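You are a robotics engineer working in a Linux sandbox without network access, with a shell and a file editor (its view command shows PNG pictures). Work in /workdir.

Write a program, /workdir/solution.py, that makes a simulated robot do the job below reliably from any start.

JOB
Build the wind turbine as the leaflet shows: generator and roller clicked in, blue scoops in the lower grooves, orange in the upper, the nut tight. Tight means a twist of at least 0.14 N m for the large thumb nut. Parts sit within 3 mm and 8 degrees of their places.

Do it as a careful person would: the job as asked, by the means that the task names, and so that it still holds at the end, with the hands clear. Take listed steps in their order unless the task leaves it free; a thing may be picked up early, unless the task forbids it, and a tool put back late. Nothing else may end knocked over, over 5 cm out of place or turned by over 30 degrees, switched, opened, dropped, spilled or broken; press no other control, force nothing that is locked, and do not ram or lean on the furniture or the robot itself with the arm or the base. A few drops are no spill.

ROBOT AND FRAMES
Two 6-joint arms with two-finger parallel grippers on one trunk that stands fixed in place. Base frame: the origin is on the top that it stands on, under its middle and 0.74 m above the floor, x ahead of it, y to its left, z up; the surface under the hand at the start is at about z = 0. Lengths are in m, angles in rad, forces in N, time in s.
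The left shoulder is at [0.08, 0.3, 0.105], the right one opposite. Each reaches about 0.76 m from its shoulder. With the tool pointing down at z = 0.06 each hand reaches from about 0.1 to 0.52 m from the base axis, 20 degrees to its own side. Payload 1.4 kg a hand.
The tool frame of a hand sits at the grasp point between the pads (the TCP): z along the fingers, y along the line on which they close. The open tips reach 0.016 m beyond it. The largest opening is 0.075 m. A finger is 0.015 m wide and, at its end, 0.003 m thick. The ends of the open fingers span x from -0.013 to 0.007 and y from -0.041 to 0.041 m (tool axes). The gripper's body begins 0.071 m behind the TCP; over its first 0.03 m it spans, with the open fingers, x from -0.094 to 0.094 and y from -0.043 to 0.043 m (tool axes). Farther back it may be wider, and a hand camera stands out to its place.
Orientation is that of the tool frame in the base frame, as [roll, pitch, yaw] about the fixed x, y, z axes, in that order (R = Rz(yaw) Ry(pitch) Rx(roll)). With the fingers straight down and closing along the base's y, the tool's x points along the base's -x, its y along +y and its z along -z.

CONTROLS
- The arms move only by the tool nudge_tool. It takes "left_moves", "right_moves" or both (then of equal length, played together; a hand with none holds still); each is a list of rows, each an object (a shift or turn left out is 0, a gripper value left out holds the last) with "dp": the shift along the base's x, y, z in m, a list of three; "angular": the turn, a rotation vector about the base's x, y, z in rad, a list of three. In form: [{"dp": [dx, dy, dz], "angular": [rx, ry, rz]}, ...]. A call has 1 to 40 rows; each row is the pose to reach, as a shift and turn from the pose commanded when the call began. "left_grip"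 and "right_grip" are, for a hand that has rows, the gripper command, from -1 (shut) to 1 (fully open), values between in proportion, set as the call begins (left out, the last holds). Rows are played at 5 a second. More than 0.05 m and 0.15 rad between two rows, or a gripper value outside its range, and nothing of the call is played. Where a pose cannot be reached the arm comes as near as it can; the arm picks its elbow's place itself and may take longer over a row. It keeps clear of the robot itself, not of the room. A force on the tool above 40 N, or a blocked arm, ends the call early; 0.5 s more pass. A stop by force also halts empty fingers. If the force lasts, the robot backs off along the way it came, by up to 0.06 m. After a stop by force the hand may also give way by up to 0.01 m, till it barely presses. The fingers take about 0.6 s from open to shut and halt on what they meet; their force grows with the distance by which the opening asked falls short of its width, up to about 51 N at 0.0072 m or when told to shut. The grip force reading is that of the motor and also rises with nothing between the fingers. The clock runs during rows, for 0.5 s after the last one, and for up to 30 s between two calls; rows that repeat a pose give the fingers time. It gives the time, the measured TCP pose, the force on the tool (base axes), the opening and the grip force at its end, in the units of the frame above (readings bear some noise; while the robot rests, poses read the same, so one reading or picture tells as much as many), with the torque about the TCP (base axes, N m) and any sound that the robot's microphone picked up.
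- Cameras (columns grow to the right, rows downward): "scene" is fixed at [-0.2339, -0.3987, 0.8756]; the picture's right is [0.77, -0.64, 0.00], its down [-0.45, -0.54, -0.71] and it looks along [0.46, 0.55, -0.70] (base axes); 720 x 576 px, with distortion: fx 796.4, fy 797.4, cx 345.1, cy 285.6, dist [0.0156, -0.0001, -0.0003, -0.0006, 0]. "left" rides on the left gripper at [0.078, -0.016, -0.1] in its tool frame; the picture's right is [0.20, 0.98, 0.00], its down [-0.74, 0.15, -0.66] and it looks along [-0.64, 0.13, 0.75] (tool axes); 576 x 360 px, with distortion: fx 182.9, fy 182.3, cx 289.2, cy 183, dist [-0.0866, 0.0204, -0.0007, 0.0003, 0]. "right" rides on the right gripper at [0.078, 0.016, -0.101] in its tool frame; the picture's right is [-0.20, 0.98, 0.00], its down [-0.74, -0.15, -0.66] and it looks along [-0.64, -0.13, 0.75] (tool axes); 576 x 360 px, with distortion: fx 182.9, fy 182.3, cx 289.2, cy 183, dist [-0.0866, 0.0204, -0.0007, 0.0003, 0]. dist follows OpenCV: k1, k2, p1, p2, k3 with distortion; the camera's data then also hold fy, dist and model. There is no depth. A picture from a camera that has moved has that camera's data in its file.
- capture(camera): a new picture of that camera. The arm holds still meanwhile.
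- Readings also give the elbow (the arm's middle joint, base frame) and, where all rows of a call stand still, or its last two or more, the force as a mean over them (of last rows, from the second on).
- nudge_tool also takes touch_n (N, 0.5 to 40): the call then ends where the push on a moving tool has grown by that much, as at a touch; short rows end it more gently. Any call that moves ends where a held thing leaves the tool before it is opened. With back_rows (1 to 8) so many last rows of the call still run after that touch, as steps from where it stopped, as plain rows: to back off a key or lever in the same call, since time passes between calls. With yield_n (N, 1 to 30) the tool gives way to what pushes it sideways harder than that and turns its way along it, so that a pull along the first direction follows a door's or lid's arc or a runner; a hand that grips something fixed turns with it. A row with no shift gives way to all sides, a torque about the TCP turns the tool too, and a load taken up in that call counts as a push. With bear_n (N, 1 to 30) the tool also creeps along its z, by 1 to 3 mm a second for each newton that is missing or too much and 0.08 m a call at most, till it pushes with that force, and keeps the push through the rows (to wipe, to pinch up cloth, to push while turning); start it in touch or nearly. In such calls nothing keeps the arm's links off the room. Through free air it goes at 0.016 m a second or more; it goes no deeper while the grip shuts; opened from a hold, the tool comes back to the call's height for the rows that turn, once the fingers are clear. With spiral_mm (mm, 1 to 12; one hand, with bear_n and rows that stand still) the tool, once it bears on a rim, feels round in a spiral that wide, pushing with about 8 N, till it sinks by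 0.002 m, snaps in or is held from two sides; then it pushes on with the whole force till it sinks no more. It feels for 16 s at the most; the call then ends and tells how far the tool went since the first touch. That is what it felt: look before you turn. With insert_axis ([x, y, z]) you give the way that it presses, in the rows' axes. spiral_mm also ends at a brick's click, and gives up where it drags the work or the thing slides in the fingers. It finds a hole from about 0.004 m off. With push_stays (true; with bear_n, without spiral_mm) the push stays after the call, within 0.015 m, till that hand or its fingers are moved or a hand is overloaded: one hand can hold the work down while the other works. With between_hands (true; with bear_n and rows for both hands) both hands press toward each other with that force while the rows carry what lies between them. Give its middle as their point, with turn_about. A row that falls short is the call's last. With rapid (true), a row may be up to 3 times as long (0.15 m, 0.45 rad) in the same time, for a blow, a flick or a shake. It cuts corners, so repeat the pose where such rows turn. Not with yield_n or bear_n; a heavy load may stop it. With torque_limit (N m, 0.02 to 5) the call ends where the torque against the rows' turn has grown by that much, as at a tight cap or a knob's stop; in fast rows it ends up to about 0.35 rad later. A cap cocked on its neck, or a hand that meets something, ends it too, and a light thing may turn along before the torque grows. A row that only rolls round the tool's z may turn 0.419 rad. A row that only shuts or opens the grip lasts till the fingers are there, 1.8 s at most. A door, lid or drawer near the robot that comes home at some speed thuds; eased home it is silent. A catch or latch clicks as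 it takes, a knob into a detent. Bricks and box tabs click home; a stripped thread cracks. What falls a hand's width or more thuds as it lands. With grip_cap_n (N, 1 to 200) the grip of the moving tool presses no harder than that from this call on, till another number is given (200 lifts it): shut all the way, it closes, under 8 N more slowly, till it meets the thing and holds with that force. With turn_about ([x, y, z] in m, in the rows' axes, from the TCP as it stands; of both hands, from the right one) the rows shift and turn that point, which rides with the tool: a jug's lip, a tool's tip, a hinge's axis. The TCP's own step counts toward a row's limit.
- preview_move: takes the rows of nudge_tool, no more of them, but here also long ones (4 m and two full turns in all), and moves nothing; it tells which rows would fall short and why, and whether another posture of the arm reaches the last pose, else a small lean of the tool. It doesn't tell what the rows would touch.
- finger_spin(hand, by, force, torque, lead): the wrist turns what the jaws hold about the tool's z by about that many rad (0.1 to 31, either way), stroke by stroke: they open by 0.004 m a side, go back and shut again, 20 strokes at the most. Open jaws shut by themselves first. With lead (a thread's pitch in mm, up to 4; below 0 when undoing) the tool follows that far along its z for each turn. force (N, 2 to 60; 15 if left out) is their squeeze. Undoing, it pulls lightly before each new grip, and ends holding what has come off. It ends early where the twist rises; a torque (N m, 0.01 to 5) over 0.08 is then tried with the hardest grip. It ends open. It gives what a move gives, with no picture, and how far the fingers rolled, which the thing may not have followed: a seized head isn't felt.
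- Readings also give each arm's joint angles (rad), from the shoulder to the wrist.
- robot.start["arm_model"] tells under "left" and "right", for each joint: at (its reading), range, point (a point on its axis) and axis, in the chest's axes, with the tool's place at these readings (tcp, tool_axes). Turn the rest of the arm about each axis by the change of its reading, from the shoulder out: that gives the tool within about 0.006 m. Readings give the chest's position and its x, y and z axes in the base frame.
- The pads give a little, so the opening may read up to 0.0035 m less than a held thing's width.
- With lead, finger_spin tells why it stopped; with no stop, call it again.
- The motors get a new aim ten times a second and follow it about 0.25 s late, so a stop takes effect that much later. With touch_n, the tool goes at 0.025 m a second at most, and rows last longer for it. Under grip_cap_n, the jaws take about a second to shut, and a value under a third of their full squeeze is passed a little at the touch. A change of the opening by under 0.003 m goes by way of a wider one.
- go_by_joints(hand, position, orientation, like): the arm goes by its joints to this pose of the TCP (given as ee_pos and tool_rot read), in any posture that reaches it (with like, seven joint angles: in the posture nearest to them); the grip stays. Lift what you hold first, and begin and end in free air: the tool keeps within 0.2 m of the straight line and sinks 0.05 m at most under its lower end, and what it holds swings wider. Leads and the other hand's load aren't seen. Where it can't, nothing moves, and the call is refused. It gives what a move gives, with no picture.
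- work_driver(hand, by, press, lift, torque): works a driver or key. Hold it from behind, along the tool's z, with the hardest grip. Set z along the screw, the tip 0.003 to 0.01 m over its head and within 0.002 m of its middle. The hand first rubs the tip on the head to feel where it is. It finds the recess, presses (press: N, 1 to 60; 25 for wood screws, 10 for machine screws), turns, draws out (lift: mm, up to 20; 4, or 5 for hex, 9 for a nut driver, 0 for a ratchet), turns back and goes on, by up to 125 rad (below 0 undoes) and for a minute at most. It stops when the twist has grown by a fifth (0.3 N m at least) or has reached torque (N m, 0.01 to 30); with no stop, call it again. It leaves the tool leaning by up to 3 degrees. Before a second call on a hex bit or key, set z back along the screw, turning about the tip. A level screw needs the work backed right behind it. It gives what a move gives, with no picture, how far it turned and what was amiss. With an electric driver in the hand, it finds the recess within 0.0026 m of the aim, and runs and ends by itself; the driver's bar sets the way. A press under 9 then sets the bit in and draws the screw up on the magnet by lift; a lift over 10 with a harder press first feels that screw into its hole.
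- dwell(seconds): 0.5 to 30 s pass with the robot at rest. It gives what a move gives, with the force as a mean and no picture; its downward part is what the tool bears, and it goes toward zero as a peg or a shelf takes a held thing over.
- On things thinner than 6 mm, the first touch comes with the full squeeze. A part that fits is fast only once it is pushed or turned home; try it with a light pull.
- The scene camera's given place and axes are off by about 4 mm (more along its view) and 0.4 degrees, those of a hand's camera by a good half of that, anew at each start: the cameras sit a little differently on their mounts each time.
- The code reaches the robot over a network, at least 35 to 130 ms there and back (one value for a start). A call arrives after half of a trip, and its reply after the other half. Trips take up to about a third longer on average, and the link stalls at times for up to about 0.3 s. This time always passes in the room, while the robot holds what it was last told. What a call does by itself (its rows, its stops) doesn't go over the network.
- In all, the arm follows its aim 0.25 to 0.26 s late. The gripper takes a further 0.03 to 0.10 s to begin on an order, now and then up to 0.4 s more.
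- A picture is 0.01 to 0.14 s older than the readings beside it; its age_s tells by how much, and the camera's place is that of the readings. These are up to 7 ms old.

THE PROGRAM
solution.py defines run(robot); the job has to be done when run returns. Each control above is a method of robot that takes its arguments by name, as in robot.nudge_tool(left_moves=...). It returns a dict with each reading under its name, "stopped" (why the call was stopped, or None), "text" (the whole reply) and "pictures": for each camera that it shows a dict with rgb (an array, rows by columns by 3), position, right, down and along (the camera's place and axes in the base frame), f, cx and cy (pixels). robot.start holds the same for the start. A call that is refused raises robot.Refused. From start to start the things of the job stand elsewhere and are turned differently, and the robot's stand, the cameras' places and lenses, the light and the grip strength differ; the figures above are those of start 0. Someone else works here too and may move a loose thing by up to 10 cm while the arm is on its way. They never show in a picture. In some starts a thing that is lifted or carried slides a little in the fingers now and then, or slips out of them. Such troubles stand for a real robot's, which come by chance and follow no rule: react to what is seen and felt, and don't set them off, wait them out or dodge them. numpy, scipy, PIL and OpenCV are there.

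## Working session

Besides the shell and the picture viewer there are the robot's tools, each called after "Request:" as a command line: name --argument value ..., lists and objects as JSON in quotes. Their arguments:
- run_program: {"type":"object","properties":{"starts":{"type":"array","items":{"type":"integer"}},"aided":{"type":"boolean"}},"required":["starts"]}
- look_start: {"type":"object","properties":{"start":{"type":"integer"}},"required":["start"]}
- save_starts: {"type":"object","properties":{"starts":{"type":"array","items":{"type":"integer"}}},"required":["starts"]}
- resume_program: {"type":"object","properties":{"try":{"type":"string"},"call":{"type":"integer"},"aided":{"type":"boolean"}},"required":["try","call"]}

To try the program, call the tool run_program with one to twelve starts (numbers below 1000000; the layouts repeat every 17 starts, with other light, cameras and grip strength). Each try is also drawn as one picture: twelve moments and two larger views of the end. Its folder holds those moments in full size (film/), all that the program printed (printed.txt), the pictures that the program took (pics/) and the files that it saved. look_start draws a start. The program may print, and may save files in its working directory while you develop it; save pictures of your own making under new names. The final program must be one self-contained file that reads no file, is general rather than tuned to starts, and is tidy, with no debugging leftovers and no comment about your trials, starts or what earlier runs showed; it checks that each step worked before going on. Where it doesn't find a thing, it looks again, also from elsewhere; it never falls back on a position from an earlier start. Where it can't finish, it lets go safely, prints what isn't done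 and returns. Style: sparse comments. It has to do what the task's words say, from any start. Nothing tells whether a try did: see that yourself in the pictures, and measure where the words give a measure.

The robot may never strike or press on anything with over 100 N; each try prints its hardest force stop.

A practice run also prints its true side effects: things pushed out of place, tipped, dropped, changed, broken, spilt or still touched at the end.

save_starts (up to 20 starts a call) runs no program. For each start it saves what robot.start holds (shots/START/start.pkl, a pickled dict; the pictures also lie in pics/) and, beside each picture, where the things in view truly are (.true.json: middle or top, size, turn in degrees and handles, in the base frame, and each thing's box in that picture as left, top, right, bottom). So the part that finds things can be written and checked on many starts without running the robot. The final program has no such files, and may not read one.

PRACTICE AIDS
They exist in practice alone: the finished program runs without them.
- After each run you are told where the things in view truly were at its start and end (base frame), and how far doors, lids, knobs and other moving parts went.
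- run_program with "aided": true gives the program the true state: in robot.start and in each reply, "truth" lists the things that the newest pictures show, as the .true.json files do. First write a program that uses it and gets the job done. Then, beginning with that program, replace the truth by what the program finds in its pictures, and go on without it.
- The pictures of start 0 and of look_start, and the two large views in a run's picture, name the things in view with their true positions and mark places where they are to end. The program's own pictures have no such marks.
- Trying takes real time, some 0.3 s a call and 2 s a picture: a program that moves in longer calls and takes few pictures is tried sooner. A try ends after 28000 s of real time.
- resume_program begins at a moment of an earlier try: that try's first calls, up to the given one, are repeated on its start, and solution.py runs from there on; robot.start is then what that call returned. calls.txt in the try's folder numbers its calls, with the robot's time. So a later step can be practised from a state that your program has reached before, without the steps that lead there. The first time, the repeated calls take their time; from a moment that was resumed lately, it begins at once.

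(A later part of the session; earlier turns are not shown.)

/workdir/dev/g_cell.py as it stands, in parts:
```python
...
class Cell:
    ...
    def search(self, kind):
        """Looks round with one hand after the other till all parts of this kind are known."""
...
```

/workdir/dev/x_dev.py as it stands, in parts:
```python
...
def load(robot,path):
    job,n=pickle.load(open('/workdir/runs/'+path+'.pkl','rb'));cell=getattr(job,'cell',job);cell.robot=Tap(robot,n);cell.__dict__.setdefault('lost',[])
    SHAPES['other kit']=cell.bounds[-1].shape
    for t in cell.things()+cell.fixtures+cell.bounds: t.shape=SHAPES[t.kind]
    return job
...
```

```bash
cd /workdir && cat dev/i_job.py
```

```text
from h_plan import *


# ---------------------------------------------------------- handling parts

WIDE = (10, 5, 3, 2)


def grip_motions(part):
    """How a held part can move, one a column: along the pads, across them, up; sway, pitch, and spin about its axis."""
    axes = np.array([np.cross((0, 1, 0), part.state.R[:, 2]), (0, 1, 0), part.state.R[:, 2]])
    pivots = np.outer((1, 1, 0), PINCH - part.state.p)
    return np.hstack([np.vstack([axes.T, 0 * axes]) * MM, twists_about(pivots, axes) * DEG])


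def grip_doubt(part, *deviations):
    """Covariance of a held part from the standard deviations of those motions in mm and degrees."""
    A = grip_motions(part) * deviations
    return A @ A.T


def notice_shift(cell, views, things, guesses, wide):
    """Moves the first of the things, which carries the others, if their edges show much better somewhere else."""
    part, before, belief = things[0], things[0].state, cell.belief

    def refit(state, cov):
        part.state = state
        outlines = Belief().assume(part, cov).fit(cell.sightings(views, things), (5, 3, 2))
        return sum(o.evidence for o in outlines), agrees(outlines, None, 0.6), part.state

    least = refit(before, belief.cov[belief.slots[part], belief.slots[part]] + wide / 100)[0]
    evidence, fits, state = max((refit(guess, wide) for guess in guesses), key=lambda result: result[0])
    part.state = before
    shifted = fits and evidence > 1.3 * least + 1
    if shifted:
        debug('slid', part.kind, round(least, 1), round(evidence, 1), state.minus(before) / np.repeat([MM, DEG], 3))
        part.state = state
        belief.loosen(part, wide)
    return shifted


def observe(arm, reaches=(5, 3, 2), scene=False):
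    """Looks with the hand's camera, and with the scene's if asked; gives the things that are not where expected."""
    views, part = [arm.cell.view(arm)] + ([arm.cell.view()] if scene else []), arm.held
    if part and part.kind != 'bearing':
        slides = [part.state.shifted(-drop * MM * arm.tool.world.R[2]) for drop in (0, 3, 6)]
        notice_shift(arm.cell, views[:1], [part], slides, grip_doubt(part, 0.8, 0.3, 4, 1, 2.5, 4))
    return arm.cell.look(*views, reaches=reaches)


def take_over(arm, part, grasp):
    """The pads centre the part and line it up with themselves; along them it stays where it stood."""
    cell, motions = arm.cell, grip_motions(Node(grasp.inv()))
    keep = motions @ np.diag([0.5 if part.kind in SCOOPS else 1, 0, 1, 0, 1, 1]) @ np.linalg.inv(motions)
    cell.belief.attach(part, arm.tool, keep)
    part.state = seated(part.kind, grasp).inv().plus(keep @ part.state.minus(grasp.inv()))
    deviations = (1.2, 0.5, 1.3, 1.5, 1.3, 5) if part.kind in SCOOPS else (0.8, 0.4, 0.7, 1, 1, 3)
    cell.belief.loosen(part, grip_doubt(part, *deviations))
    cell.loose.remove(part)
    arm.held, arm.held_gap = part, arm.gap


def between_pads(arm, kind):
    return max(HOLDS[kind].width - 3.5, 1.3) < arm.gap / MM < HOLDS[kind].width + 4.5


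def pick(arm, part, grasp):
    cell, planned, gap = arm.cell, part.world, open_gap(part.kind)
    hover = (planned @ grasp).raised(hover_height(part.kind))
    if arm.gap > max(gap, 0.044):
        arm.grip(max(gap, 0.04))
    higher = [hover.raised(dz) for dz in np.arange(1, 6) * 0.01]
    arm.travel([hover, *itertools.takewhile(lambda pose: arm.can_take(pose, 8 * MM, gap), higher)][-1])
    arm.grip(gap)
    cell.belief.loosen(part, doubt(3, 0, 0, 15))
    observe(arm, WIDE, scene=True)
    moved = part.world.minus(planned)
    if part not in cell.loose or norm(moved[:3]) > 8 * MM or abs(moved[5]) > 12 * DEG:
        raise Setback(f'the {part.kind} is not where it was')
    if not arm.would_go((part.world @ grasp).shifted(-4 * MM * unit(part.world.p))):
        arm.shun()
        raise Setback(f'the {part.kind} is too near the robot for this grasp')
    arm.slide((part.world @ grasp).raised(hover_height(part.kind)), 0.05)
    arm.slide((part.world @ grasp).raised(6 * MM), 0.025)
    if part not in observe(arm) and part in cell.loose:
        arm.sink(PINCH, (part.world @ grasp)(PINCH) + 0.6 * MM * UP)
        arm.play([arm.aim] * 6, 0, grip_cap_n=HOLDS[part.kind].squeeze)
        debug('closed', (arm.tool.world.inv() @ part.world).minus(grasp.inv())[:3] / MM, 'gap', round(arm.gap / MM, 1))
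    if not between_pads(arm, part.kind):
        arm.grip(gap)
        arm.slide(hover, 0.04)
        arm.shun()
        raise Setback(f'the fingers missed the {part.kind}')
    take_over(arm, part, grasp)
    arm.lift(0.02, 0.04)
    observe(arm, WIDE)


def set_down(arm, poses=None):
    cell, part = arm.cell, arm.held
    poses = poses or standing(part.kind, free_spots(cell, part.kind, part))
    costs, turn = table_efforts(arm, part, poses, [part.state.inv()])
    if np.isinf(costs.min(initial=np.inf)):
        raise Setback(f'there is no room to put down the {part.kind}')
    pose = poses[costs.argmin()] @ turns(part.kind)[turn[costs.argmin(), 0]]
    arm.travel(pose.raised(0.02) @ part.state.inv())
    observe(arm, scene=True)
    arm.slide(pose.raised(6 * MM) @ part.state.inv(), 0.02)
    arm.sink(part.state.p, pose.p - 4 * MM * UP, 4 * MM, press=2)
    part.state, part.parent, arm.held = upright(part.world.p * (1, 1, 0), part.world.yaw), None, None
    cell.loose.append(part)
    cell.belief.assume(part, doubt(3, yaw=10))
    arm.grip(open_gap(part.kind))
    arm.lift(hover_height(part.kind) + 0.01)
    observe(arm)


def fetch(cell, kind, holds, own_costs, fitting_costs):
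    """Gets a part of this kind into the building hand, held so that it can be fitted."""
    builder, helper = cell.arms
    for _ in range(3):
        cell.search(kind)
        plan = plan_fetch(cell, kind, holds, own_costs, fitting_costs)
        if np.isinf(plan.cost):
            cell.lose(plan.part)
            raise Setback(f'there is no way to grasp the {kind}')
        debug('plan', kind, round(plan.cost, 1), plan.arm.hand, (plan.part.world.p[:2] / MM).round(), 'tilt', round(np.arccos(-plan.grasp.R[2, 2]) / DEG), 'arc', round(heading(plan.grasp((0.004, 0, 0.016))) / DEG), 'spot', plan.spot and (plan.spot.p / MM).round())
        cell.make_way_for(plan.arm)
        if plan.arm is helper and helper.surveys < 2:
            cell.survey(helper, lambda: helper.surveys >= 2)
            continue
        try:
            pick(plan.arm, plan.part, plan.grasp)
        except cell.robot.Refused:
            plan.arm.shun()
            raise
        if plan.spot is None:
            return
        set_down(plan.arm, [plan.spot])
    raise Setback(f'the {kind} could not be brought within reach')


# ---------------------------------------------------------------- building

SOCKET, SHAFT_TOP, THREAD_TOP, PITCH = (0.035, 0, 0), 0.198, 0.192, 0.00125
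IDLE_TWIST, TIGHT_TWIST, PLATE_PLAY = 0.1, 0.33, 3.3 * DEG
# The leaflet's steps: kind, height of the part's foot (mm), and the turn of its tier (degrees).
LEAFLET = (('generator', 16), ('roller', 42), ('bearing', 37), ('wheel', 45), ('plate', 58), *[('blue', 61)] * 3,
           ('plate', 114, 60), *[('orange', 117, 60)] * 3, ('disc', 170), ('nut', 184))
# Where a part is tried next if it comes down on the rim: along the pads and across them (mm).
SEARCH = ((0, 0), (-1.2, 0), (1.2, 0), (-0.5, -1.1), (0.5, 1.1), (-1, 1.1), (1, -1.1), (0, 0), (-2.3, -0.5), (2.3, 0.5),
          (-2.3, 0.8), (2.3, -0.8))
CLICKERS, SLIDERS = ('generator', 'roller'), ('bearing', 'wheel')


class Step:
    """Fits one part."""

    def __init__(self, cell, kind, height, yaw=0):
        self.cell, self.arm, self.kind, self.yaw = cell, cell.arms[0], kind, yaw * DEG
        self.seat, self.part, self.grasp, self.threaded, self.tight = None, None, None, False, False
        if kind in SCOOPS:
            plate = [part for part in cell.fitted if part.kind == 'plate'][-1]
            seats, self.depth = [Node(turn @ GROOVE, plate) for turn in turns('plate')], GROOVE_DEPTH
            self.seats = [s for s in seats if all(norm(s.world.p - part.world.p) > 0.01 for part in cell.fitted)]
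            return
        parent, pose, self.depth = cell.base, upright(height * MM * UP, self.yaw), SHAFT_TOP - height * MM
        if kind == 'generator':
            pose, self.depth = pose.shifted(SOCKET), 5 * MM
        elif kind == 'roller':
            parent, pose, self.depth = cell.fitted[0], pose.raised(-LEAFLET[0][1] * MM), 9 * MM
        self.seats = [Node(pose @ turn, parent) for turn in turns(kind)]

    def efforts(self, holds, slack=0.5):
        """The effort of fitting with each grasp (rows) at each seat (columns)."""
        rises = (self.depth - 0.07 if self.kind in SLIDERS else 0, self.depth + 0.012)
        poses = [seat.world @ grasp for grasp in holds for seat in self.seats]
        obstacles = [thing for thing in self.cell.obstacles() if thing is not self.part]
        return effort(self.arm, poses, rises, obstacles, release_gap(self.kind), slack).reshape(len(holds), -1)

    def over(self, height):
        """The tool's pose that holds the part this high over its seat."""
        return self.seat.world.raised(height) @ (self.arm.held.state.inv() if self.arm.held else self.grasp)

    def offset(self):
        return self.arm.held.world.p - self.seat.world.p

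    def allow_spin(self):
        """A plate spins freely on the shaft, so any touch may turn it."""
        if self.kind in SCOOPS:
            self.cell.belief.loosen(self.seat.parent, doubt(0.1, 0, 0, 3))

    def plate_has_spun(self):
        cell, plate = self.cell, self.seat.parent
        guesses = [plate.state @ upright((0, 0, 0), yaw) for yaw in np.arange(-60, 60, 10) * DEG]
        tier = [plate] + [part for part in cell.fitted if part.parent is plate]
        return notice_shift(cell, [cell.view(self.arm)], tier, guesses, doubt(0.01, yaw=8))

    def approach(self):
        """Carries the part to the easiest of its seats; a scoop stops a little outside the rotor."""
        arm = self.arm
        (costs,) = self.efforts([arm.held.state.inv()])
        if np.isinf(costs.min()):
            raise Setback(f'the {self.kind} sits badly in the fingers')
        self.seat = self.seats[sweep(costs)[0] if self.kind == 'nut' else costs.argmin()]
        pose = self.over(self.depth + 0.012)
        aside = pose.shifted(0.012 * unit((self.seat.world.p - self.cell.base.world.p) * (1, 1, 0)))
        arm.travel(aside if self.kind in SCOOPS and arm.can_take(aside, 2 * MM) else pose)
        self.allow_spin()
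        observe(arm, (8, 4, 2), scene=True)

    def enter(self):
        """Brings the part past the rim of its seat, feeling round if it comes down on it."""
        arm = self.arm
        dip = SHAFT_TOP - THREAD_TOP if self.kind == 'nut' else min(self.depth, 8 * MM)
        for along, across in SEARCH:
            shift = rot_z(arm.tool.world.yaw) @ (along, across, 0) * MM
            arm.slide(self.over(self.depth + 7 * MM).shifted(shift), 0.02)
            observe(arm)
            if self.offset()[2] < self.depth + 4.5 * MM or arm.held.world.lean > 1.5 * DEG:
                arm.slide(self.over(self.depth + 7 * MM).shifted(shift), 0.02)
            note(self, 'lined')
            arm.sink(arm.held.state.p, self.seat.world.p + shift + (self.depth - dip - 2 * MM) * UP, dip + 2 * MM)
            note(self, 'entered')
            if self.offset()[2] < self.depth - 0.6 * dip or self.clicked():
                return
            arm.lift(6 * MM, 0.02)
            self.cell.belief.loosen(arm.held, grip_doubt(arm.held, 0.3, 0.1, 0.5, 0.3, 1.5, 1))
            self.allow_spin()
        raise Setback(f'the {self.kind} did not go in')

    def lower(self):
        """Down the shaft as far as the hand can go."""
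        arm = self.arm
        if self.kind in SLIDERS:
            heights = np.linspace(self.depth - 8 * MM, 0, 60)
            free = arm.clearance([arm.tool.angles_for(self.over(h)) for h in heights], [self.cell.base], 0.06)
            arm.slide(self.over(heights[np.argmax(np.r_[free[1:], 0] < 8 * MM)]), 0.04)
        else:
            arm.slide(self.over(min(6 * MM, self.offset()[2])), 0.04)
            arm.sink(arm.held.state.p, self.seat.world.p, self.depth, press=14)
        note(self, 'lowered')

    def misturn(self):
        return wrap(self.yaw - self.seat.parent.state.yaw, THIRDS[1])

    def true_up(self):
        """Turns the plate back to its place by the scoop that stands in it."""
        plate, off = self.seat.parent, self.misturn()
        steps = int(abs(off) / PLATE_PLAY)
        for _ in range(steps):
            before, plate.state = plate.state, plate.state @ upright((0, 0, 0), off / steps)
            if not self.arm.can_take(self.over(MM), 1.5 * MM, release_gap(self.kind)):
                plate.state = before
                break
            self.arm.slide(self.over(MM), 0.01)
            note(self, 'trued')

    def bring_in(self):
        self.approach()
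        if self.kind in SCOOPS and self.plate_has_spun():
            self.approach()
        self.part, self.threaded = self.arm.held, False
        # A part that slips out this close over its seat mostly drops into it; the next look tells.
        with contextlib.suppress(Slipped):
            self.enter()
            with contextlib.suppress(Setback):
                if self.kind == 'nut':
                    self.arm.play(self.stroke(self.part.state.inv()))
                elif self.kind in SCOOPS:
                    self.true_up()
                elif self.kind not in CLICKERS:
                    self.threaded = True
                    self.lower()

    def place(self):
        """Fetches the part and leaves it in its seat. One that won't go in is put down, to be taken anew."""
        cell, arm = self.cell, self.arm
        if not arm.held:
            costs, holds = zip(*grasps(self.kind))
            fitting = self.efforts([seated(self.kind, grasp) for grasp in holds], 1.5).min(1)
            fetch(cell, self.kind, holds, np.array(costs), fitting)
        try:
            self.bring_in()
        except Setback:
            if arm.held:
                arm.shun()
                set_down(arm)
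            raise
        rest = THREAD_TOP - self.seat.state.p[2] if self.kind == 'nut' else 0
        self.part.state, self.part.parent, arm.held = self.seat.state.raised(rest), self.seat.parent, None
        cell.fitted.append(self.part)
        self.let_go()

    def let_go(self):
        """Opens the fingers; round a scoop they ease first, or it springs back and kicks the plate round."""
        if self.kind in SCOOPS:
            self.arm.grip(0, 2)
        self.arm.grip(release_gap(self.kind))
        self.cell.belief.assume(self.part, self.play_in_seat())
        self.allow_spin()

    def play_in_seat(self):
        return doubt(0.4, 1.5, 2, 5) if self.kind in SCOOPS else doubt(0.2, 1.5, 0.3, 5)

    def clicked(self):
        return self.kind in CLICKERS and self.cell.clicks > CLICKERS.index(self.kind)

    def regrip(self, squeeze):
        """Shuts the fingers on the placed part, if it is there."""
        self.arm.grip(0, squeeze)
        if not between_pads(self.arm, self.kind):
            self.arm.grip(open_gap(self.kind))
            self.arm.lift(0.03)
            self.disown()

    def disown(self):
        """Counts the part as loose again, so that it is sought and taken anew."""
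        cell, part = self.cell, self.part
        part.state, part.parent = part.world, None
        cell.fitted.remove(part)
        cell.loose.append(part)
        cell.belief.assume(part, doubt(2, 3, 2, 8))
        observe(self.arm, WIDE, scene=True)
        raise Setback(f'the {self.kind} is not in its seat')

    def click_in(self):
        """Presses the part till it clicks, taking it a little higher each time."""
        arm = self.arm
        for _ in range(3):
            if self.clicked():
                return
            arm.lift(2 * MM, 0.01)
            self.regrip(HOLDS[self.kind].squeeze)
            start = arm.aim
            for push in np.arange(2, 15, 2) * MM:
                if not self.clicked() and arm.force[2] < 26:
                    arm.play(arm.ramp(start.raised(-push), 0.01) + [start.raised(-push)])
            note(self, 'pressed')
            arm.play([arm.aim] + arm.ramp(start, 0.02) + [start], release_gap(self.kind))

    def stroke(self, grasp):
        """Aims that turn the nut clockwise as far as the arm can follow."""
        seats = [self.seats[i] for i in sweep(self.efforts([grasp])[0])]
        yaws = np.unwrap([seat.world.yaw for seat in seats])
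        axis = np.r_[self.seat.world.p[:2], self.part.world.p[2] - MM]
        return [self.arm.aim_for(upright(axis, yaw) @ grasp) for yaw in np.arange(yaws[0], yaws[-1] - 0.05, -0.13)]

    def screw_on(self):
        """Runs the nut down stroke by stroke and tightens it. Free strokes show the joints' own friction."""
        arm, nut, idle, firm = self.arm, self.part, [IDLE_TWIST], False
        for count in range(70):
            aims = self.stroke(grasp_pose(2 * MM * UP, 0, 35 * DEG))
            arm.play([arm.aim] * 2 + arm.ramp(min(aims, key=lambda aim: norm(aim.minus(arm.aim))), 0.05), 0.042)
            if self.tight:
                return
            arm.play([aim for aim in aims[::-1] if aim.minus(arm.aim)[5] > 0] + aims[:1])
            if firm or count % 5 == 0:
                self.cell.belief.loosen(nut, doubt(0, 1, 0, 0))
                observe(arm)
                note(self, 'stroke')
            self.regrip(40 if firm else 25)
            if firm:
                self.tight = self.tighten(aims, np.median(idle))
            else:
                firm = bool(arm.play(aims, torque_limit=0.15)['stopped']) or arm.torque[2] > np.median(idle) + 0.12
                idle.append(arm.torque[2])
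                nut.state = nut.state.raised(-PITCH * 0.13 * (len(aims) - 1) / (2 * np.pi))
        arm.grip(0.042)
        raise Setback('the nut did not get tight')

    def tighten(self, aims, idle):
        """Turns on in small steps till the twist, less the joints' own friction, is well over what is asked."""
        for before, after in zip(aims, aims[1:]):
            for share in (1 / 3, 2 / 3, 1):
                if self.arm.play([before.plus(share * after.minus(before))])['stopped']:
                    return False
                debug('twist', self.arm.torque[2], idle)
                if self.arm.torque[2] > idle + TIGHT_TWIST:
                    return True
        return False

    def check(self):
        """Draws the hand back and makes sure that the part shows in its seat."""
        arm, part = self.arm, self.part
        for rise in (hover_height(self.kind), 0.02):
            arm.lift(rise)
            if self.kind in SCOOPS:
                self.plate_has_spun()
            odd = observe(arm, scene=True)
            off = part.state.minus(self.seat.state)
            debug('let go', part.kind, part in odd, off / np.repeat([MM, DEG], 3))
            shows = part not in odd and norm(off[:3]) < 2.5 * MM and norm(off[3:5]) < 7 * DEG
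            if self.clicked() if self.kind in CLICKERS else shows:
                return
            self.cell.belief.assume(part, self.play_in_seat())
        debug('CHECK FAILED')
        if self.threaded or self.tight:
            part.state = self.seat.state
            print(f'The {self.kind} is on the shaft, but could not be seen to sit at its height.')
        else:
            self.disown()

    def square_tier(self):
        """Takes a tier's last scoop again if its plate has been knocked askew."""
        arm, (costs, holds) = self.arm, zip(*grasps(self.kind))
        for _ in range(2):
            efforts = self.efforts(holds)[:, 0] + costs
            debug('askew', self.misturn() / DEG, efforts.min())
            if abs(self.misturn()) < 1.5 * PLATE_PLAY or np.isinf(efforts.min()):
                break
            self.grasp = holds[efforts.argmin()]
            arm.travel(self.over(0.02))
            observe(arm)
            arm.slide(self.over(0.015), 0.02)
            arm.sink(PINCH, self.over(MM)(PINCH))
            arm.grip(0, 10)
            if between_pads(arm, self.kind):
                self.true_up()
            self.let_go()
            self.check()
        if abs(self.misturn()) > 2 * PLATE_PLAY:
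            print(f'The plate with the {self.kind} scoops is left turned by {abs(self.misturn()) / DEG:.0f} degrees.')

    def run(self):
        if self.part not in self.cell.fitted:
            self.place()
        if self.kind == 'nut':
            self.screw_on()
        elif self.kind in CLICKERS:
            self.click_in()
        self.check()
        if self.kind in SCOOPS and len(self.seats) == 1:
            self.square_tier()


def sweep(costs):
    """The numbers of the easy turns next to the easiest, in clockwise order."""
    easy, first, last = costs < costs.min() + 1.5, costs.argmin(), costs.argmin()
    while easy[(first + 1) % len(costs)] and first - last < 5:
        first += 1
    while easy[last - 1] and first - last < 10:
        last -= 1
    return np.arange(first, last - 1, -1) % len(costs)


def persist(cell, action, tries=6):
    for arm in cell.arms:
        arm.shunned.clear()
    for left in reversed(range(tries)):
        try:
            if cell.arms[1].held:
                set_down(cell.arms[1])
            return action()
        except (Setback, cell.robot.Refused) as trouble:
            if not left:
                raise
            print(f'Trying again: {trouble}.')


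def withdraw(cell):
    """Empties the hands, on a free spot or else on whatever is below, and takes them away."""
    for arm in cell.arms:
        with contextlib.suppress(Setback, cell.robot.Refused):
            if arm.held:
                set_down(arm)
        try:
            if arm.held:
                arm.play(arm.ramp(arm.aim.raised(-arm.held.world.p[2]), 0.025), touch_n=8)
                kind, arm.held = arm.held.kind, None
                arm.grip(open_gap(kind))
            cell.park(arm)
        except (Setback, cell.robot.Refused) as trouble:
            print(f'The {arm.hand} arm stays where it is: {trouble}.')


def run(robot):
    cell, done = Cell(robot), 0
    try:
        persist(cell, cell.explore, 2)
        for step in LEAFLET:
            persist(cell, Step(cell, *step).run)
            done += 1
    except (Setback, robot.Refused) as trouble:
        print(f'Stopped: {trouble}. Not fitted:', ', '.join(step[0] for step in LEAFLET[done:]))
    withdraw(cell)
```

View /workdir/runs/044_start121/pics/006_scene.png

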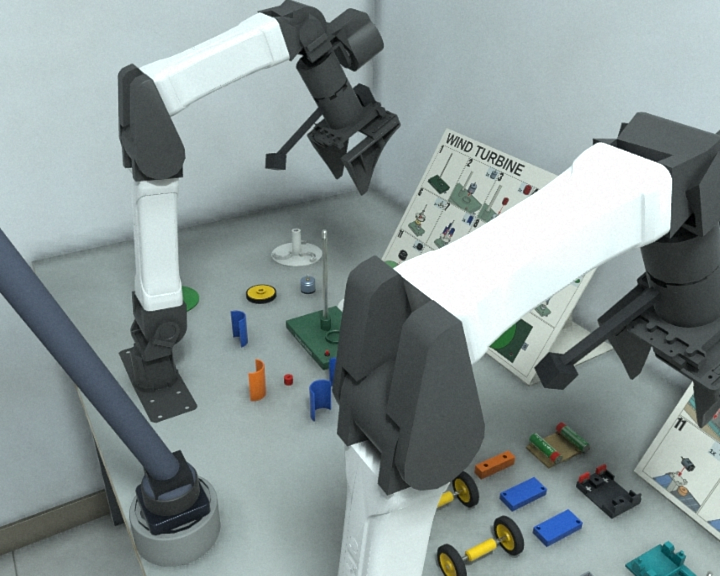

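View /workdir/runs/044_start122/pics/006_scene.png

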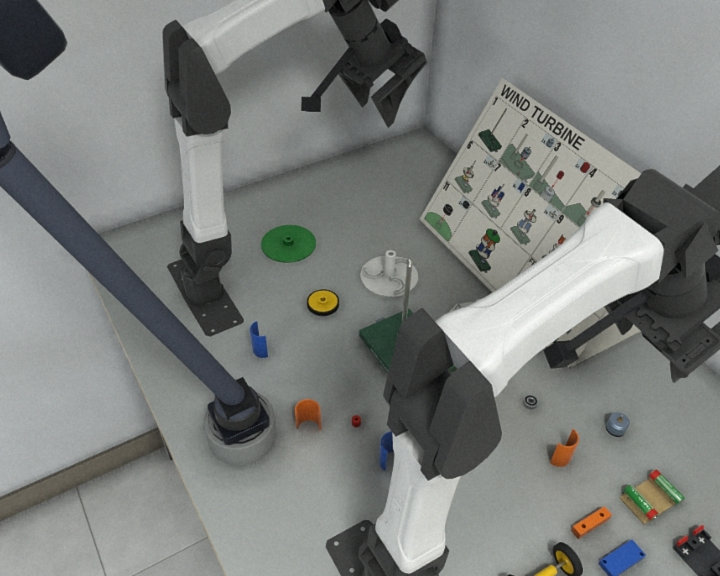

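```bash
cd /workdir && cat tmp/t51.py; cat tmp/t54.py; cat runs/044_start121/v.txt; cat runs/044_start121/printed.txt | tail -20; python3 - <<'E'
import cv2,numpy as np
ims=[]
for r in ('121','122'):
    row=[cv2.resize(cv2.imread(f'runs/044_start{r}/pics/{n}_scene.png'),None,fx=.6,fy=.6,interpolation=cv2.INTER_AREA) for n in ('000','012','014')]
    ims.append(np.hstack(row))
cv2.imwrite('tmp/a.png',np.vstack(ims))
E
```

```text
import sys;sys.path.insert(0,'/workdir/dev')
from x_dev import *
import glob
run='042_start107'
base=Node(upright((.345,.075,0),-np.pi/2),None,'base')
bounds=[Node(Pose(),base,k) for k in('wall','other kit')]
ims=[]
for f in sorted(glob.glob(f'runs/{run}/pics/8[0-8]*.png')):
    p=json.load(open(f[:-3]+'json'));p['rgb']=cv2.imread(f)[...,::-1]
    v=View(p,Node(camera_pose(p)));px=v.project(np.array([.369,-.268,.008]))
    if not v.inside(px,5): continue
    s,t=find(v,'nut',[base],(.30,-.34),(.44,-.2))
    print(f[-13:-4],round(s,2),t and (t.world.p[:2]*1e3).round(),end=' | ')
    if 'scene' not in f or len(ims)%4==0:
        im=cv2.getRectSubPix(np.ascontiguousarray(p['rgb']),(60,60),tuple(map(float,px)));im=cv2.resize(im,None,fx=3,fy=3,interpolation=cv2.INTER_CUBIC);cv2.putText(im,f[-13:-4]+f' {s:.2f}',(2,12),0,.4,(255,0,0));ims.append(im)
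ims+= [ims[0]*0]*(-len(ims)%7)
cv2.imwrite('tmp/a.png',np.vstack([np.hstack(ims[i:i+7]) for i in range(0,len(ims),7)])[...,::-1])
import sys,os;sys.path.insert(0,'/workdir/dev');os.chdir('/workdir/tmp/f')
from x_dev import *
import x_dev,io
run,k0,k1=sys.argv[1],int(sys.argv[2]),int(sys.argv[3])
out=sys.stdout
def update(self,views,reaches=(5,3,2)):
    o,odd=x_dev._update(self,views,reaches)
    for p in self.loose:
        if p.kind in SCOOPS and p not in odd:
            for v in views:
                f,c=matched([x for x in o if x.view is v],p)
                x=truth_of(self,p);bad=x and abs(wrap(p.world.yaw-true_pose(x).yaw))>.4 and norm(p.world.p-true_pose(x).p)<.06
                if c>=10 and (f<.8*c or bad):
                    b=io.StringIO()
                    with contextlib.redirect_stdout(b): m=misread(v,p,self.scene(v))
                    print(self.robot.n,'s' if v.node is self.scene_camera else 'h',p.kind[0],f'{f}/{c} {v.scale(p.world.p)*1e3:.1f}mm',b.getvalue()[9:-1],'BAD' if bad else '','MISREAD' if m else '',end=' | ',file=out,flush=True)
    return o,odd
Cell.update=update
for k in range(k0,k1):
    n=pickle.load(open(f'/workdir/runs/{run}/state_s{k}.pkl','rb'))[1]
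    with contextlib.redirect_stdout(io.StringIO()):
        cell=load(Replay(run,n),f'{run}/state_s{k}')
        if not hasattr(cell,'lost'): cell.lost=[]
        try: persist(cell,Step(cell,*LEAFLET[k]).run)
        except (EOFError,Setback) as e: print(e,file=out)
    print(file=out)
Trying again: the base is not in sight.
tries 
Traceback (most recent call last):
  File "solution.py", line 5, in run
    devrun(robot)
    ~~~~~~^^^^^^^
  File "/workdir/dev/x_dev.py", line 78, in devrun
    with open('v.txt','w') as f,contextlib.redirect_stdout(f): _devrun(robot,*a,**k)
                                                               ~~~~~~~^^^^^^^^^^^^^^
  File "/workdir/dev/x_dev.py", line 87, in _devrun
    cell=Cell(Tap(robot));persist(cell,cell.explore,2);gauge(cell);save(cell,'s0')
                          ~~~~~~~^^^^^^^^^^^^^^^^^^^^^
  File "/workdir/dev/i_job.py", line 454, in persist
    return action()
  File "/workdir/dev/g_cell.py", line 205, in explore
    raise Setback('the base is not in sight')
f_arm.Setback: the base is not in sight
```

View /workdir/tmp/a.png

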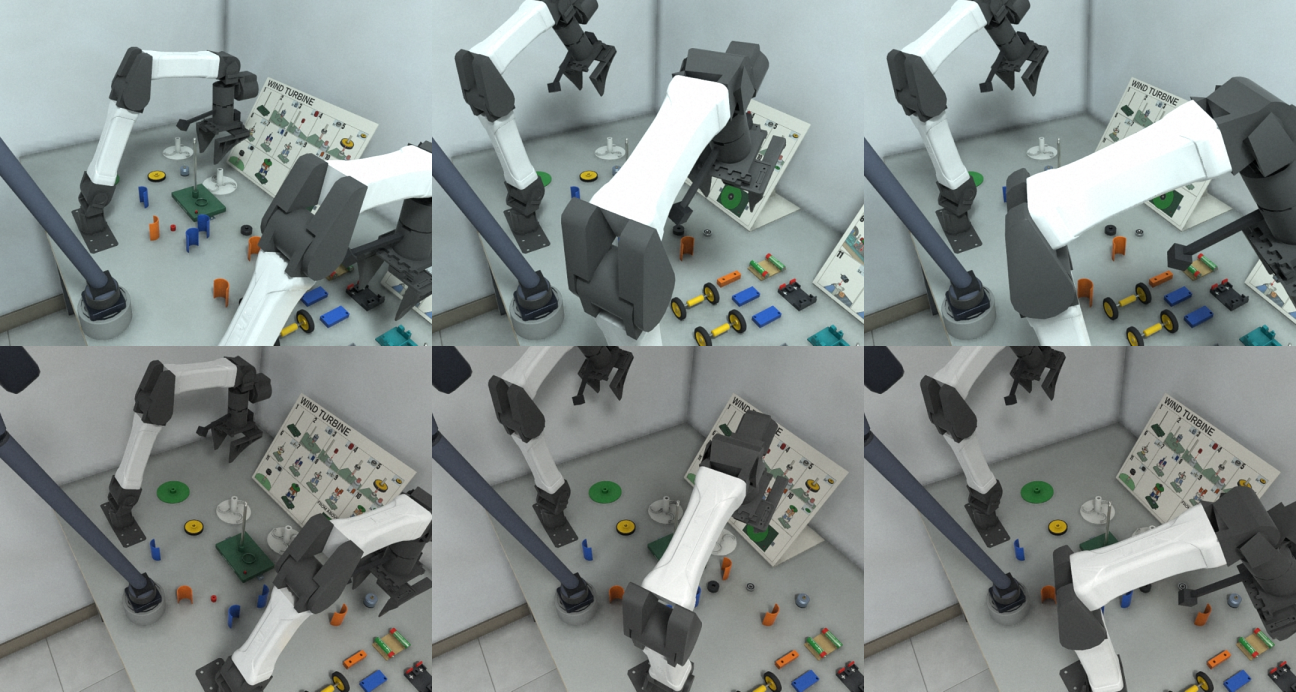

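```bash
cd /workdir && python3 - <<'E'
import json,glob,re,numpy as np
np.set_printoptions(precision=2,suppress=True,linewidth=200)
d={}
for f in glob.glob('shots/*/pics/000_scene.json')+glob.glob('runs/04*/pics/000_scene.json'):
    n=int(re.search(r'(?:shots/|start)(\d+)',f).group(1));p=json.load(open(f));d[n]=p
for n in sorted(d,key=lambda n:d[n]['position'][1]):
    p=d[n];print(n,np.array(p['position']),np.array(p['along']),round(p['f']),end=' | ')
E
cat tmp/t41.py; cat tmp/t44.py; cat tmp/par.sh; cat dev/x_fake.py; nproc
```

```text
123 [-0.94 -1.63  0.86] [ 0.59  0.75 -0.31] 796 | 9 [-0.47 -1.09  1.27] [ 0.4   0.65 -0.64] 796 | 111 [-0.35 -1.02  1.4 ] [ 0.33  0.61 -0.72] 796 | 107 [-0.38 -0.7   0.96] [ 0.56  0.55 -0.62] 796 | 3 [-0.31 -0.62  1.24] [ 0.38  0.49 -0.78] 796 | 33 [-0.05 -0.61  0.76] [ 0.33  0.75 -0.57] 667 | 121 [-0.1  -0.59  0.68] [ 0.42  0.75 -0.51] 698 | 84 [-0.06 -0.58  0.79] [ 0.34  0.73 -0.59] 664 | 50 [-0.13 -0.57  0.76] [ 0.41  0.72 -0.55] 695 | 122 [-0.15 -0.56  0.88] [ 0.35  0.61 -0.71] 693 | 116 [-0.2  -0.53  0.78] [ 0.47  0.64 -0.61] 695 | 17 [-0.18 -0.53  0.79] [ 0.45  0.66 -0.6 ] 669 | 1 [-0.22 -0.52  1.22] [ 0.36  0.47 -0.81] 796 | 8 [ 0.   -0.52  0.85] [ 0.33  0.63 -0.71] 696 | 125 [-0.12 -0.51  0.81] [ 0.41  0.62 -0.67] 714 | 120 [-0.07 -0.5   0.84] [ 0.39  0.6  -0.7 ] 706 | 117 [-0.3  -0.5   0.43] [ 0.72  0.65 -0.23] 636 | 104 [-0.25 -0.48  0.72] [ 0.62  0.57 -0.53] 769 | 26 [-0.37 -0.47  0.75] [ 0.65  0.45 -0.61] 665 | 11 [-0.29 -0.47  0.73] [ 0.64  0.5  -0.58] 737 | 110 [ 0.06 -0.47  0.93] [ 0.26  0.56 -0.78] 696 | 6 [-0.02 -0.46  0.91] [ 0.27  0.58 -0.77] 732 | 131 [-0.18 -0.46  0.81] [ 0.44  0.62 -0.65] 777 | 19 [-0.21 -0.46  0.77] [ 0.45  0.67 -0.6 ] 763 | 115 [-0.12 -0.46  0.91] [ 0.36  0.56 -0.74] 752 | 28 [-0.2  -0.45  0.82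] [ 0.5   0.54 -0.68] 699 | 103 [-0.08 -0.45  0.88] [ 0.37  0.56 -0.74] 715 | 106 [-0.11 -0.45  0.9 ] [ 0.36  0.46 -0.81] 656 | 21 [-0.25 -0.44  0.8 ] [ 0.53  0.49 -0.7 ] 674 | 10 [-0.15 -0.44  0.93] [ 0.31  0.57 -0.76] 778 | 126 [-0.26 -0.44  0.76] [ 0.53  0.55 -0.65] 663 | 25 [-0.3  -0.44  0.73] [ 0.6   0.56 -0.57] 735 | 113 [-0.21 -0.43  0.83] [ 0.51  0.51 -0.69] 690 | 67 [-0.28 -0.43  0.83] [ 0.5   0.66 -0.56] 796 | 132 [-0.06 -0.42  0.96] [ 0.31  0.51 -0.8 ] 743 | 14 [-0.34 -0.42  0.78] [ 0.6   0.51 -0.62] 796 | 130 [-0.17 -0.42  0.88] [ 0.46  0.49 -0.74] 673 | 133 [-0.12 -0.42  0.92] [ 0.37  0.51 -0.78] 746 | 24 [-0.26 -0.42  0.79] [ 0.53  0.52 -0.67] 668 | 29 [-0.13 -0.41  0.9 ] [ 0.41  0.52 -0.75] 750 | 12 [-0.25 -0.41  0.82] [ 0.51  0.56 -0.65] 781 | 109 [ 0.03 -0.4   0.96] [ 0.26  0.45 -0.85] 703 | 0 [-0.23 -0.4   0.88] [ 0.46  0.55 -0.7 ] 796 | 30 [-0.1  -0.4   0.97] [ 0.36  0.45 -0.82] 696 | 31 [-0.07 -0.39  0.96] [ 0.32  0.48 -0.82] 739 | 134 [-0.13 -0.38  0.83] [ 0.5   0.58 -0.64] 796 | 23 [-0.14 -0.38  0.91] [ 0.38  0.52 -0.77] 734 | 18 [-0.24 -0.38  0.84] [ 0.51  0.51 -0.7 ] 710 | 27 [-0.17 -0.38  0.97] [ 0.32  0.5  -0.8 ] 796 | 129 [-0.2  -0.36  0.97] [ 0.37  0.48 -0.79] 796 | 112 [-0.21 -0.35  0.97] [ 0.38  0.48 -0.79] 796 | 124 [-0.09 -0.35  0.93] [ 0.36  0.45 -0.82] 796 | 7 [-0.07 -0.35  0.97] [ 0.33  0.41 -0.85] 706 | 119 [-0.1  -0.34  0.99] [ 0.31  0.47 -0.82] 773 | 13 [-0.08 -0.34  1.01] [ 0.34  0.37 -0.86] 671 | 118 [-0.17 -0.34  0.99] [ 0.43  0.57 -0.7 ] 796 | 16 [-0.12 -0.32  1.03] [ 0.3   0.61 -0.73] 796 | 108 [-0.09 -0.31  0.99] [ 0.32  0.44 -0.84] 762 | 102 [-0.13 -0.31  0.99] [ 0.35  0.44 -0.82] 796 | 135 [-0.04 -0.3   1.07] [ 0.24  0.59 -0.77] 796 | 5 [-0.12 -0.3   0.94] [ 0.4   0.39 -0.83] 796 | 22 [-0.11 -0.29  0.95] [ 0.39  0.38 -0.84] 796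 | 127 [-0.13 -0.24  1.01] [ 0.38  0.32 -0.87] 626 | 105 [-0.04 -0.09  1.15] [ 0.32  0.09 -0.94] 796 | 20 [-0.08 -0.06  1.14] [ 0.35  0.05 -0.94] 796 | 4 [ 0.06 -0.05  1.12] [ 0.14  0.01 -0.99] 688 | 114 [ 0.01 -0.05  1.12] [ 0.23  0.12 -0.97] 633 | 15 [0.05 0.03 1.11] [ 0.29  0.09 -0.95] 698 | 128 [0.02 0.08 1.14] [ 0.26 -0.1  -0.96] 796 | 32 [0.1  0.16 1.13] [ 0.25 -0.01 -0.97] 693 | 2 [-0.15  0.32  1.46] [ 0.3  -0.08 -0.95] 796 | import sys,os;sys.path.insert(0,'/workdir/dev');os.chdir('/workdir/tmp/f')
from x_dev import *
import glob
def thaw(d):
    par=Node(Pose(d['tool'])) if d['tool'] is not None else None
    eye=Pose(*d['eye']);v=View(dict(d['pic'],rgb=cv2.imread(d['pic']['file'])[...,::-1]),Node(par.world.inv()@eye if par else eye,par));sc=[]
    for k,p,R,b,loose in d['scene']:
        t=Node(Pose(p,R),None,k);t.loose=loose
        if b: t.shape=Shape(Balls(*b))
        sc.append(t)
    return v,sc
def bounds(d,sc):
    base=[t for t in sc if t.kind=='base'][0]
    low, high = (-0.03, base.world.p[1] - 0.45), (0.75, base.world.p[1] + 0.48)
    if d['tool'] is not None: low, high = np.maximum(low, d['tool'][:2] - 0.3), np.minimum(high, d['tool'][:2] + 0.3)
    return low,high
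if __name__=='__main__':
  kind=os.environ.get('K','bearing')
  for i in sys.argv[1:]:
    D=pickle.load(open(f'/workdir/tmp/views/036_start{i}.pkl','rb'));tp=[p for p in load_start(int(i))[1] if p.kind==kind][0].world.p
    res={'s':[],'h':[]};fp=[]
    for d in D:
        v,sc=thaw(d);low,high=bounds(d,sc);own=[t for t in sc if t.kind==kind]
        if own and not own[0].loose: break
        p=own[0].world.p if own else tp+d['gauge'];sc=[t for t in sc if t.kind!=kind]
        vis=in_sight(v,sc,p+polar(np.arange(8.),.009,.009)).mean()>.7 and np.all(p[:2]>low) and np.all(p[:2]<high)
        s,t=find(v,kind,sc,low,high)
        ok=t is not None and norm(t.world.p-p)<.005
        if vis or ok: res['s' if d['cam']=='scene' else 'h'].append(f'{min(int(s*10),9)}' if ok else '-')
        if not ok and s>.3: fp.append((d['n'],d['cam'][0],round(s,2),*(t.world.p[:2]*1e3).round().tolist()))
    print(i,'scene',''.join(res['s']),'hand',''.join(res['h']),fp,flush=True)
import sys;sys.path.insert(0,'/workdir/tmp')
from t41 import *
for i in sys.argv[1:]:
    D=pickle.load(open(f'/workdir/tmp/views/036_start{i}.pkl','rb'));TP=load_start(int(i))[1];fp=[]
    if i=='10':
        v,sc=thaw([d for d in D if d['n']==159][0]);print('phantom at pixel',2*v.project(np.array([.715,.588,.008])))
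    for d in D[3::3]:
        v,sc=thaw(d);low,high=bounds(d,sc)
        for kind in KIT:
            s,t=find(v,kind,sc,low,high)
            if s>.3 and not any(p.kind==kind and norm(p.world.p+d['gauge']-t.world.p)<.012 for p in TP): fp.append((kind[:3],d['n'],d['cam'][0],round(float(s),2),*(t.world.p[:2]*1e3).round().astype(int).tolist()))
    print(i,fp,flush=True)
(timeout 570 python3 /workdir/tmp/$1 1 3 7 8 9 10 > /workdir/tmp/o1.txt 2>&1 & timeout 570 python3 /workdir/tmp/$1 11 12 13 14 15 16 > /workdir/tmp/o2.txt 2>&1; wait); cat /workdir/tmp/o1.txt /workdir/tmp/o2.txt | sed 's/np.float64//g'
"""Kinematic stand-in for the robot, to debug program logic offline."""
from x_dev import *
LOG[0]=0
RGB=np.array(list(COLOURS.values()),np.float32)
WIDTH={'generator':28,'roller':14,'bearing':22,'wheel':56,'plate':18,'blue':2,'orange':2,'disc':18,'nut':30}
class Fake:
    class Refused(Exception): pass
    def __init__(s,i):
        s.start,s.parts,s.base=load_start(i);s.t=0;s.rng=np.random.default_rng(i);s.twin=Cell(s);s.arms={a.hand:a for a in s.twin.arms}
        s.twin.base=s.base;s.twin.loose=s.parts;s.twin.fixtures.append(Node(Pose(),s.base,'leaflets'));s.turn=0
        for k in KIT:
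            while s.twin.missing(k):
                p=s.base.world.p+[s.rng.uniform(-.2,.12),s.rng.uniform(-.3,.35),0]
                if all(norm(p-t.world.p)>t.shape.radius+SHAPES[k].radius+.025 for t in s.twin.things()) and norm(p[:2]-(.06,.3))>.18: s.parts.append(Node(Pose(p),None,k))
        s.pose={h:a.reading for h,a in s.arms.items()};s.cmd=dict(s.pose);s.gap={h:.075 for h in SIDE};s.held={h:None for h in SIDE}
        for a in s.arms.values(): a.tool.correct(s.rng.normal(size=24)*np.sqrt(Tool.VARIANCE)*.6,0)
        s.pics=dict(s.start['pictures']);s.start=dict(s.start,pictures={c:s.capture(c)['pictures'][c] for c in s.pics},truth=s.truth())
    def truth(s):
        N={v:k for k,v in KIND.items()}
        return [dict(name=N[t.kind],centre=t.world((.009*(t.kind in SCOOPS),0,t.shape.height/2)).tolist(),yaw=t.world.yaw/DEG-90*(t.kind in SCOOPS),tilt=round(t.world.lean/DEG),foot_top_z=[t.world.p[2],0]) for t in s.parts]
    def capture(s,camera):
        node=s.twin.scene_camera if camera=='scene' else s.arms[camera].camera;pic=s.pics[camera];v=View(pic,node);h,w=pic['rgb'].shape[:2]
        if 'rays' not in pic: pic['rays']=v.rays(np.stack(np.meshgrid(np.arange(w),np.arange(h)),-1).astype(float))@node.world.R
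        im=RGB[cast(s.twin.scene(v),node.world.p,pic['rays']@node.world.R.T)[1]].reshape(h,w,3)
        return dict(pictures={camera:dict(pic,rgb=cv2.GaussianBlur(im,(0,0),.8).astype(np.uint8))},text='',truth=s.truth())
    def reply(s):
        r=dict(time=round(s.t,1),stopped=None,text=s.__dict__.pop('sound',''))
        for h,P in s.pose.items(): r.update({h+'_ee_pos':P.p.tolist(),h+'_tool_rot':Rotation.from_matrix(P.R).as_euler('xyz').tolist(),h+'_finger_gap':s.gap[h],h+'_contact_force':[0,0,0],h+'_wrist_torque':[0,0,.6*(s.turn>12)],h+'_grip_force':0,h+'_joint angles':[0]*7})
        return s.twin.take(r)
    def floor(s,t):
        if norm((t.world.p-s.base.world.p)[:2])>.045: return 0
        return dict(generator=16,roller=42,bearing=37,wheel=45,plate=58+56*any(x.kind=='plate' and x is not t and x.world.p[2]>.03 for x in s.parts),blue=61,orange=117,disc=170,nut=184)[t.kind]*MM
    def go_by_joints(s,hand,position,orientation,like=None):
        d=Pose(position,Rotation.from_euler('xyz',orientation).as_matrix()).minus(s.cmd[hand]);return s.nudge_tool(**{hand+'_moves':[dict(dp=d[:3].tolist(),angular=d[3:].tolist())]})
    def dwell(s,seconds): s.t+=seconds;return s.reply()
    def nudge_tool(s,**k):
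        for h,a in s.arms.items():
            rows=k.get(h+'_moves')
            if not rows: continue
            st=np.array([[0]*6]+[r['dp']+r['angular'] for r in rows]);ps=[s.cmd[h].plus(x) for x in st];d=np.array([b.minus(c) for c,b in zip(ps,ps[1:])])
            assert len(rows)<=40 and norm(d[:,:3]).max()<=.05 and norm(d[:,3:]).max()<=.15,d
            g=k.get(h+'_grip');t=s.held[h]
            if g is not None:
                g=.0375*(g+1)
                if t and g>s.gap[h]:
                    W=t.world;z=s.floor(t);t.parent=None;t.state=upright((*W.p[:2],z),W.yaw);s.held[h]=t=None;print(f'   (fake: fell {(W.p[2]-z)*1000:.0f} mm)')
                elif not t:
                    for x in s.parts:
                        if g<WIDTH[x.kind]*MM<s.gap[h] and min(q.distance(x.world.local(a.tool.world([(0.003,0,.012)])))[0] for q in x.shape.solids)<.003:
                            x.state=a.tool.world.inv()@x.world;x.parent=a.tool;s.held[h]=t=x;s.gap[h]=WIDTH[x.kind]*MM-.0005;break
                if not t: s.gap[h]=g
            s.pose[h]=s.cmd[h]=ps[-1];s.t+=.2*len(rows)+.5
            if t:
                s.reply();s.pose[h]=s.pose[h].raised(max(0,s.floor(t)-t.world.p[2]));s.turn+='torque_limit' in k
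                if t.kind in CLICKERS and s.floor(t)>max(t.world.p[2],0) and not hasattr(t,'snap'): t.snap=s.sound='heard: snap'
        return s.reply()
2
```

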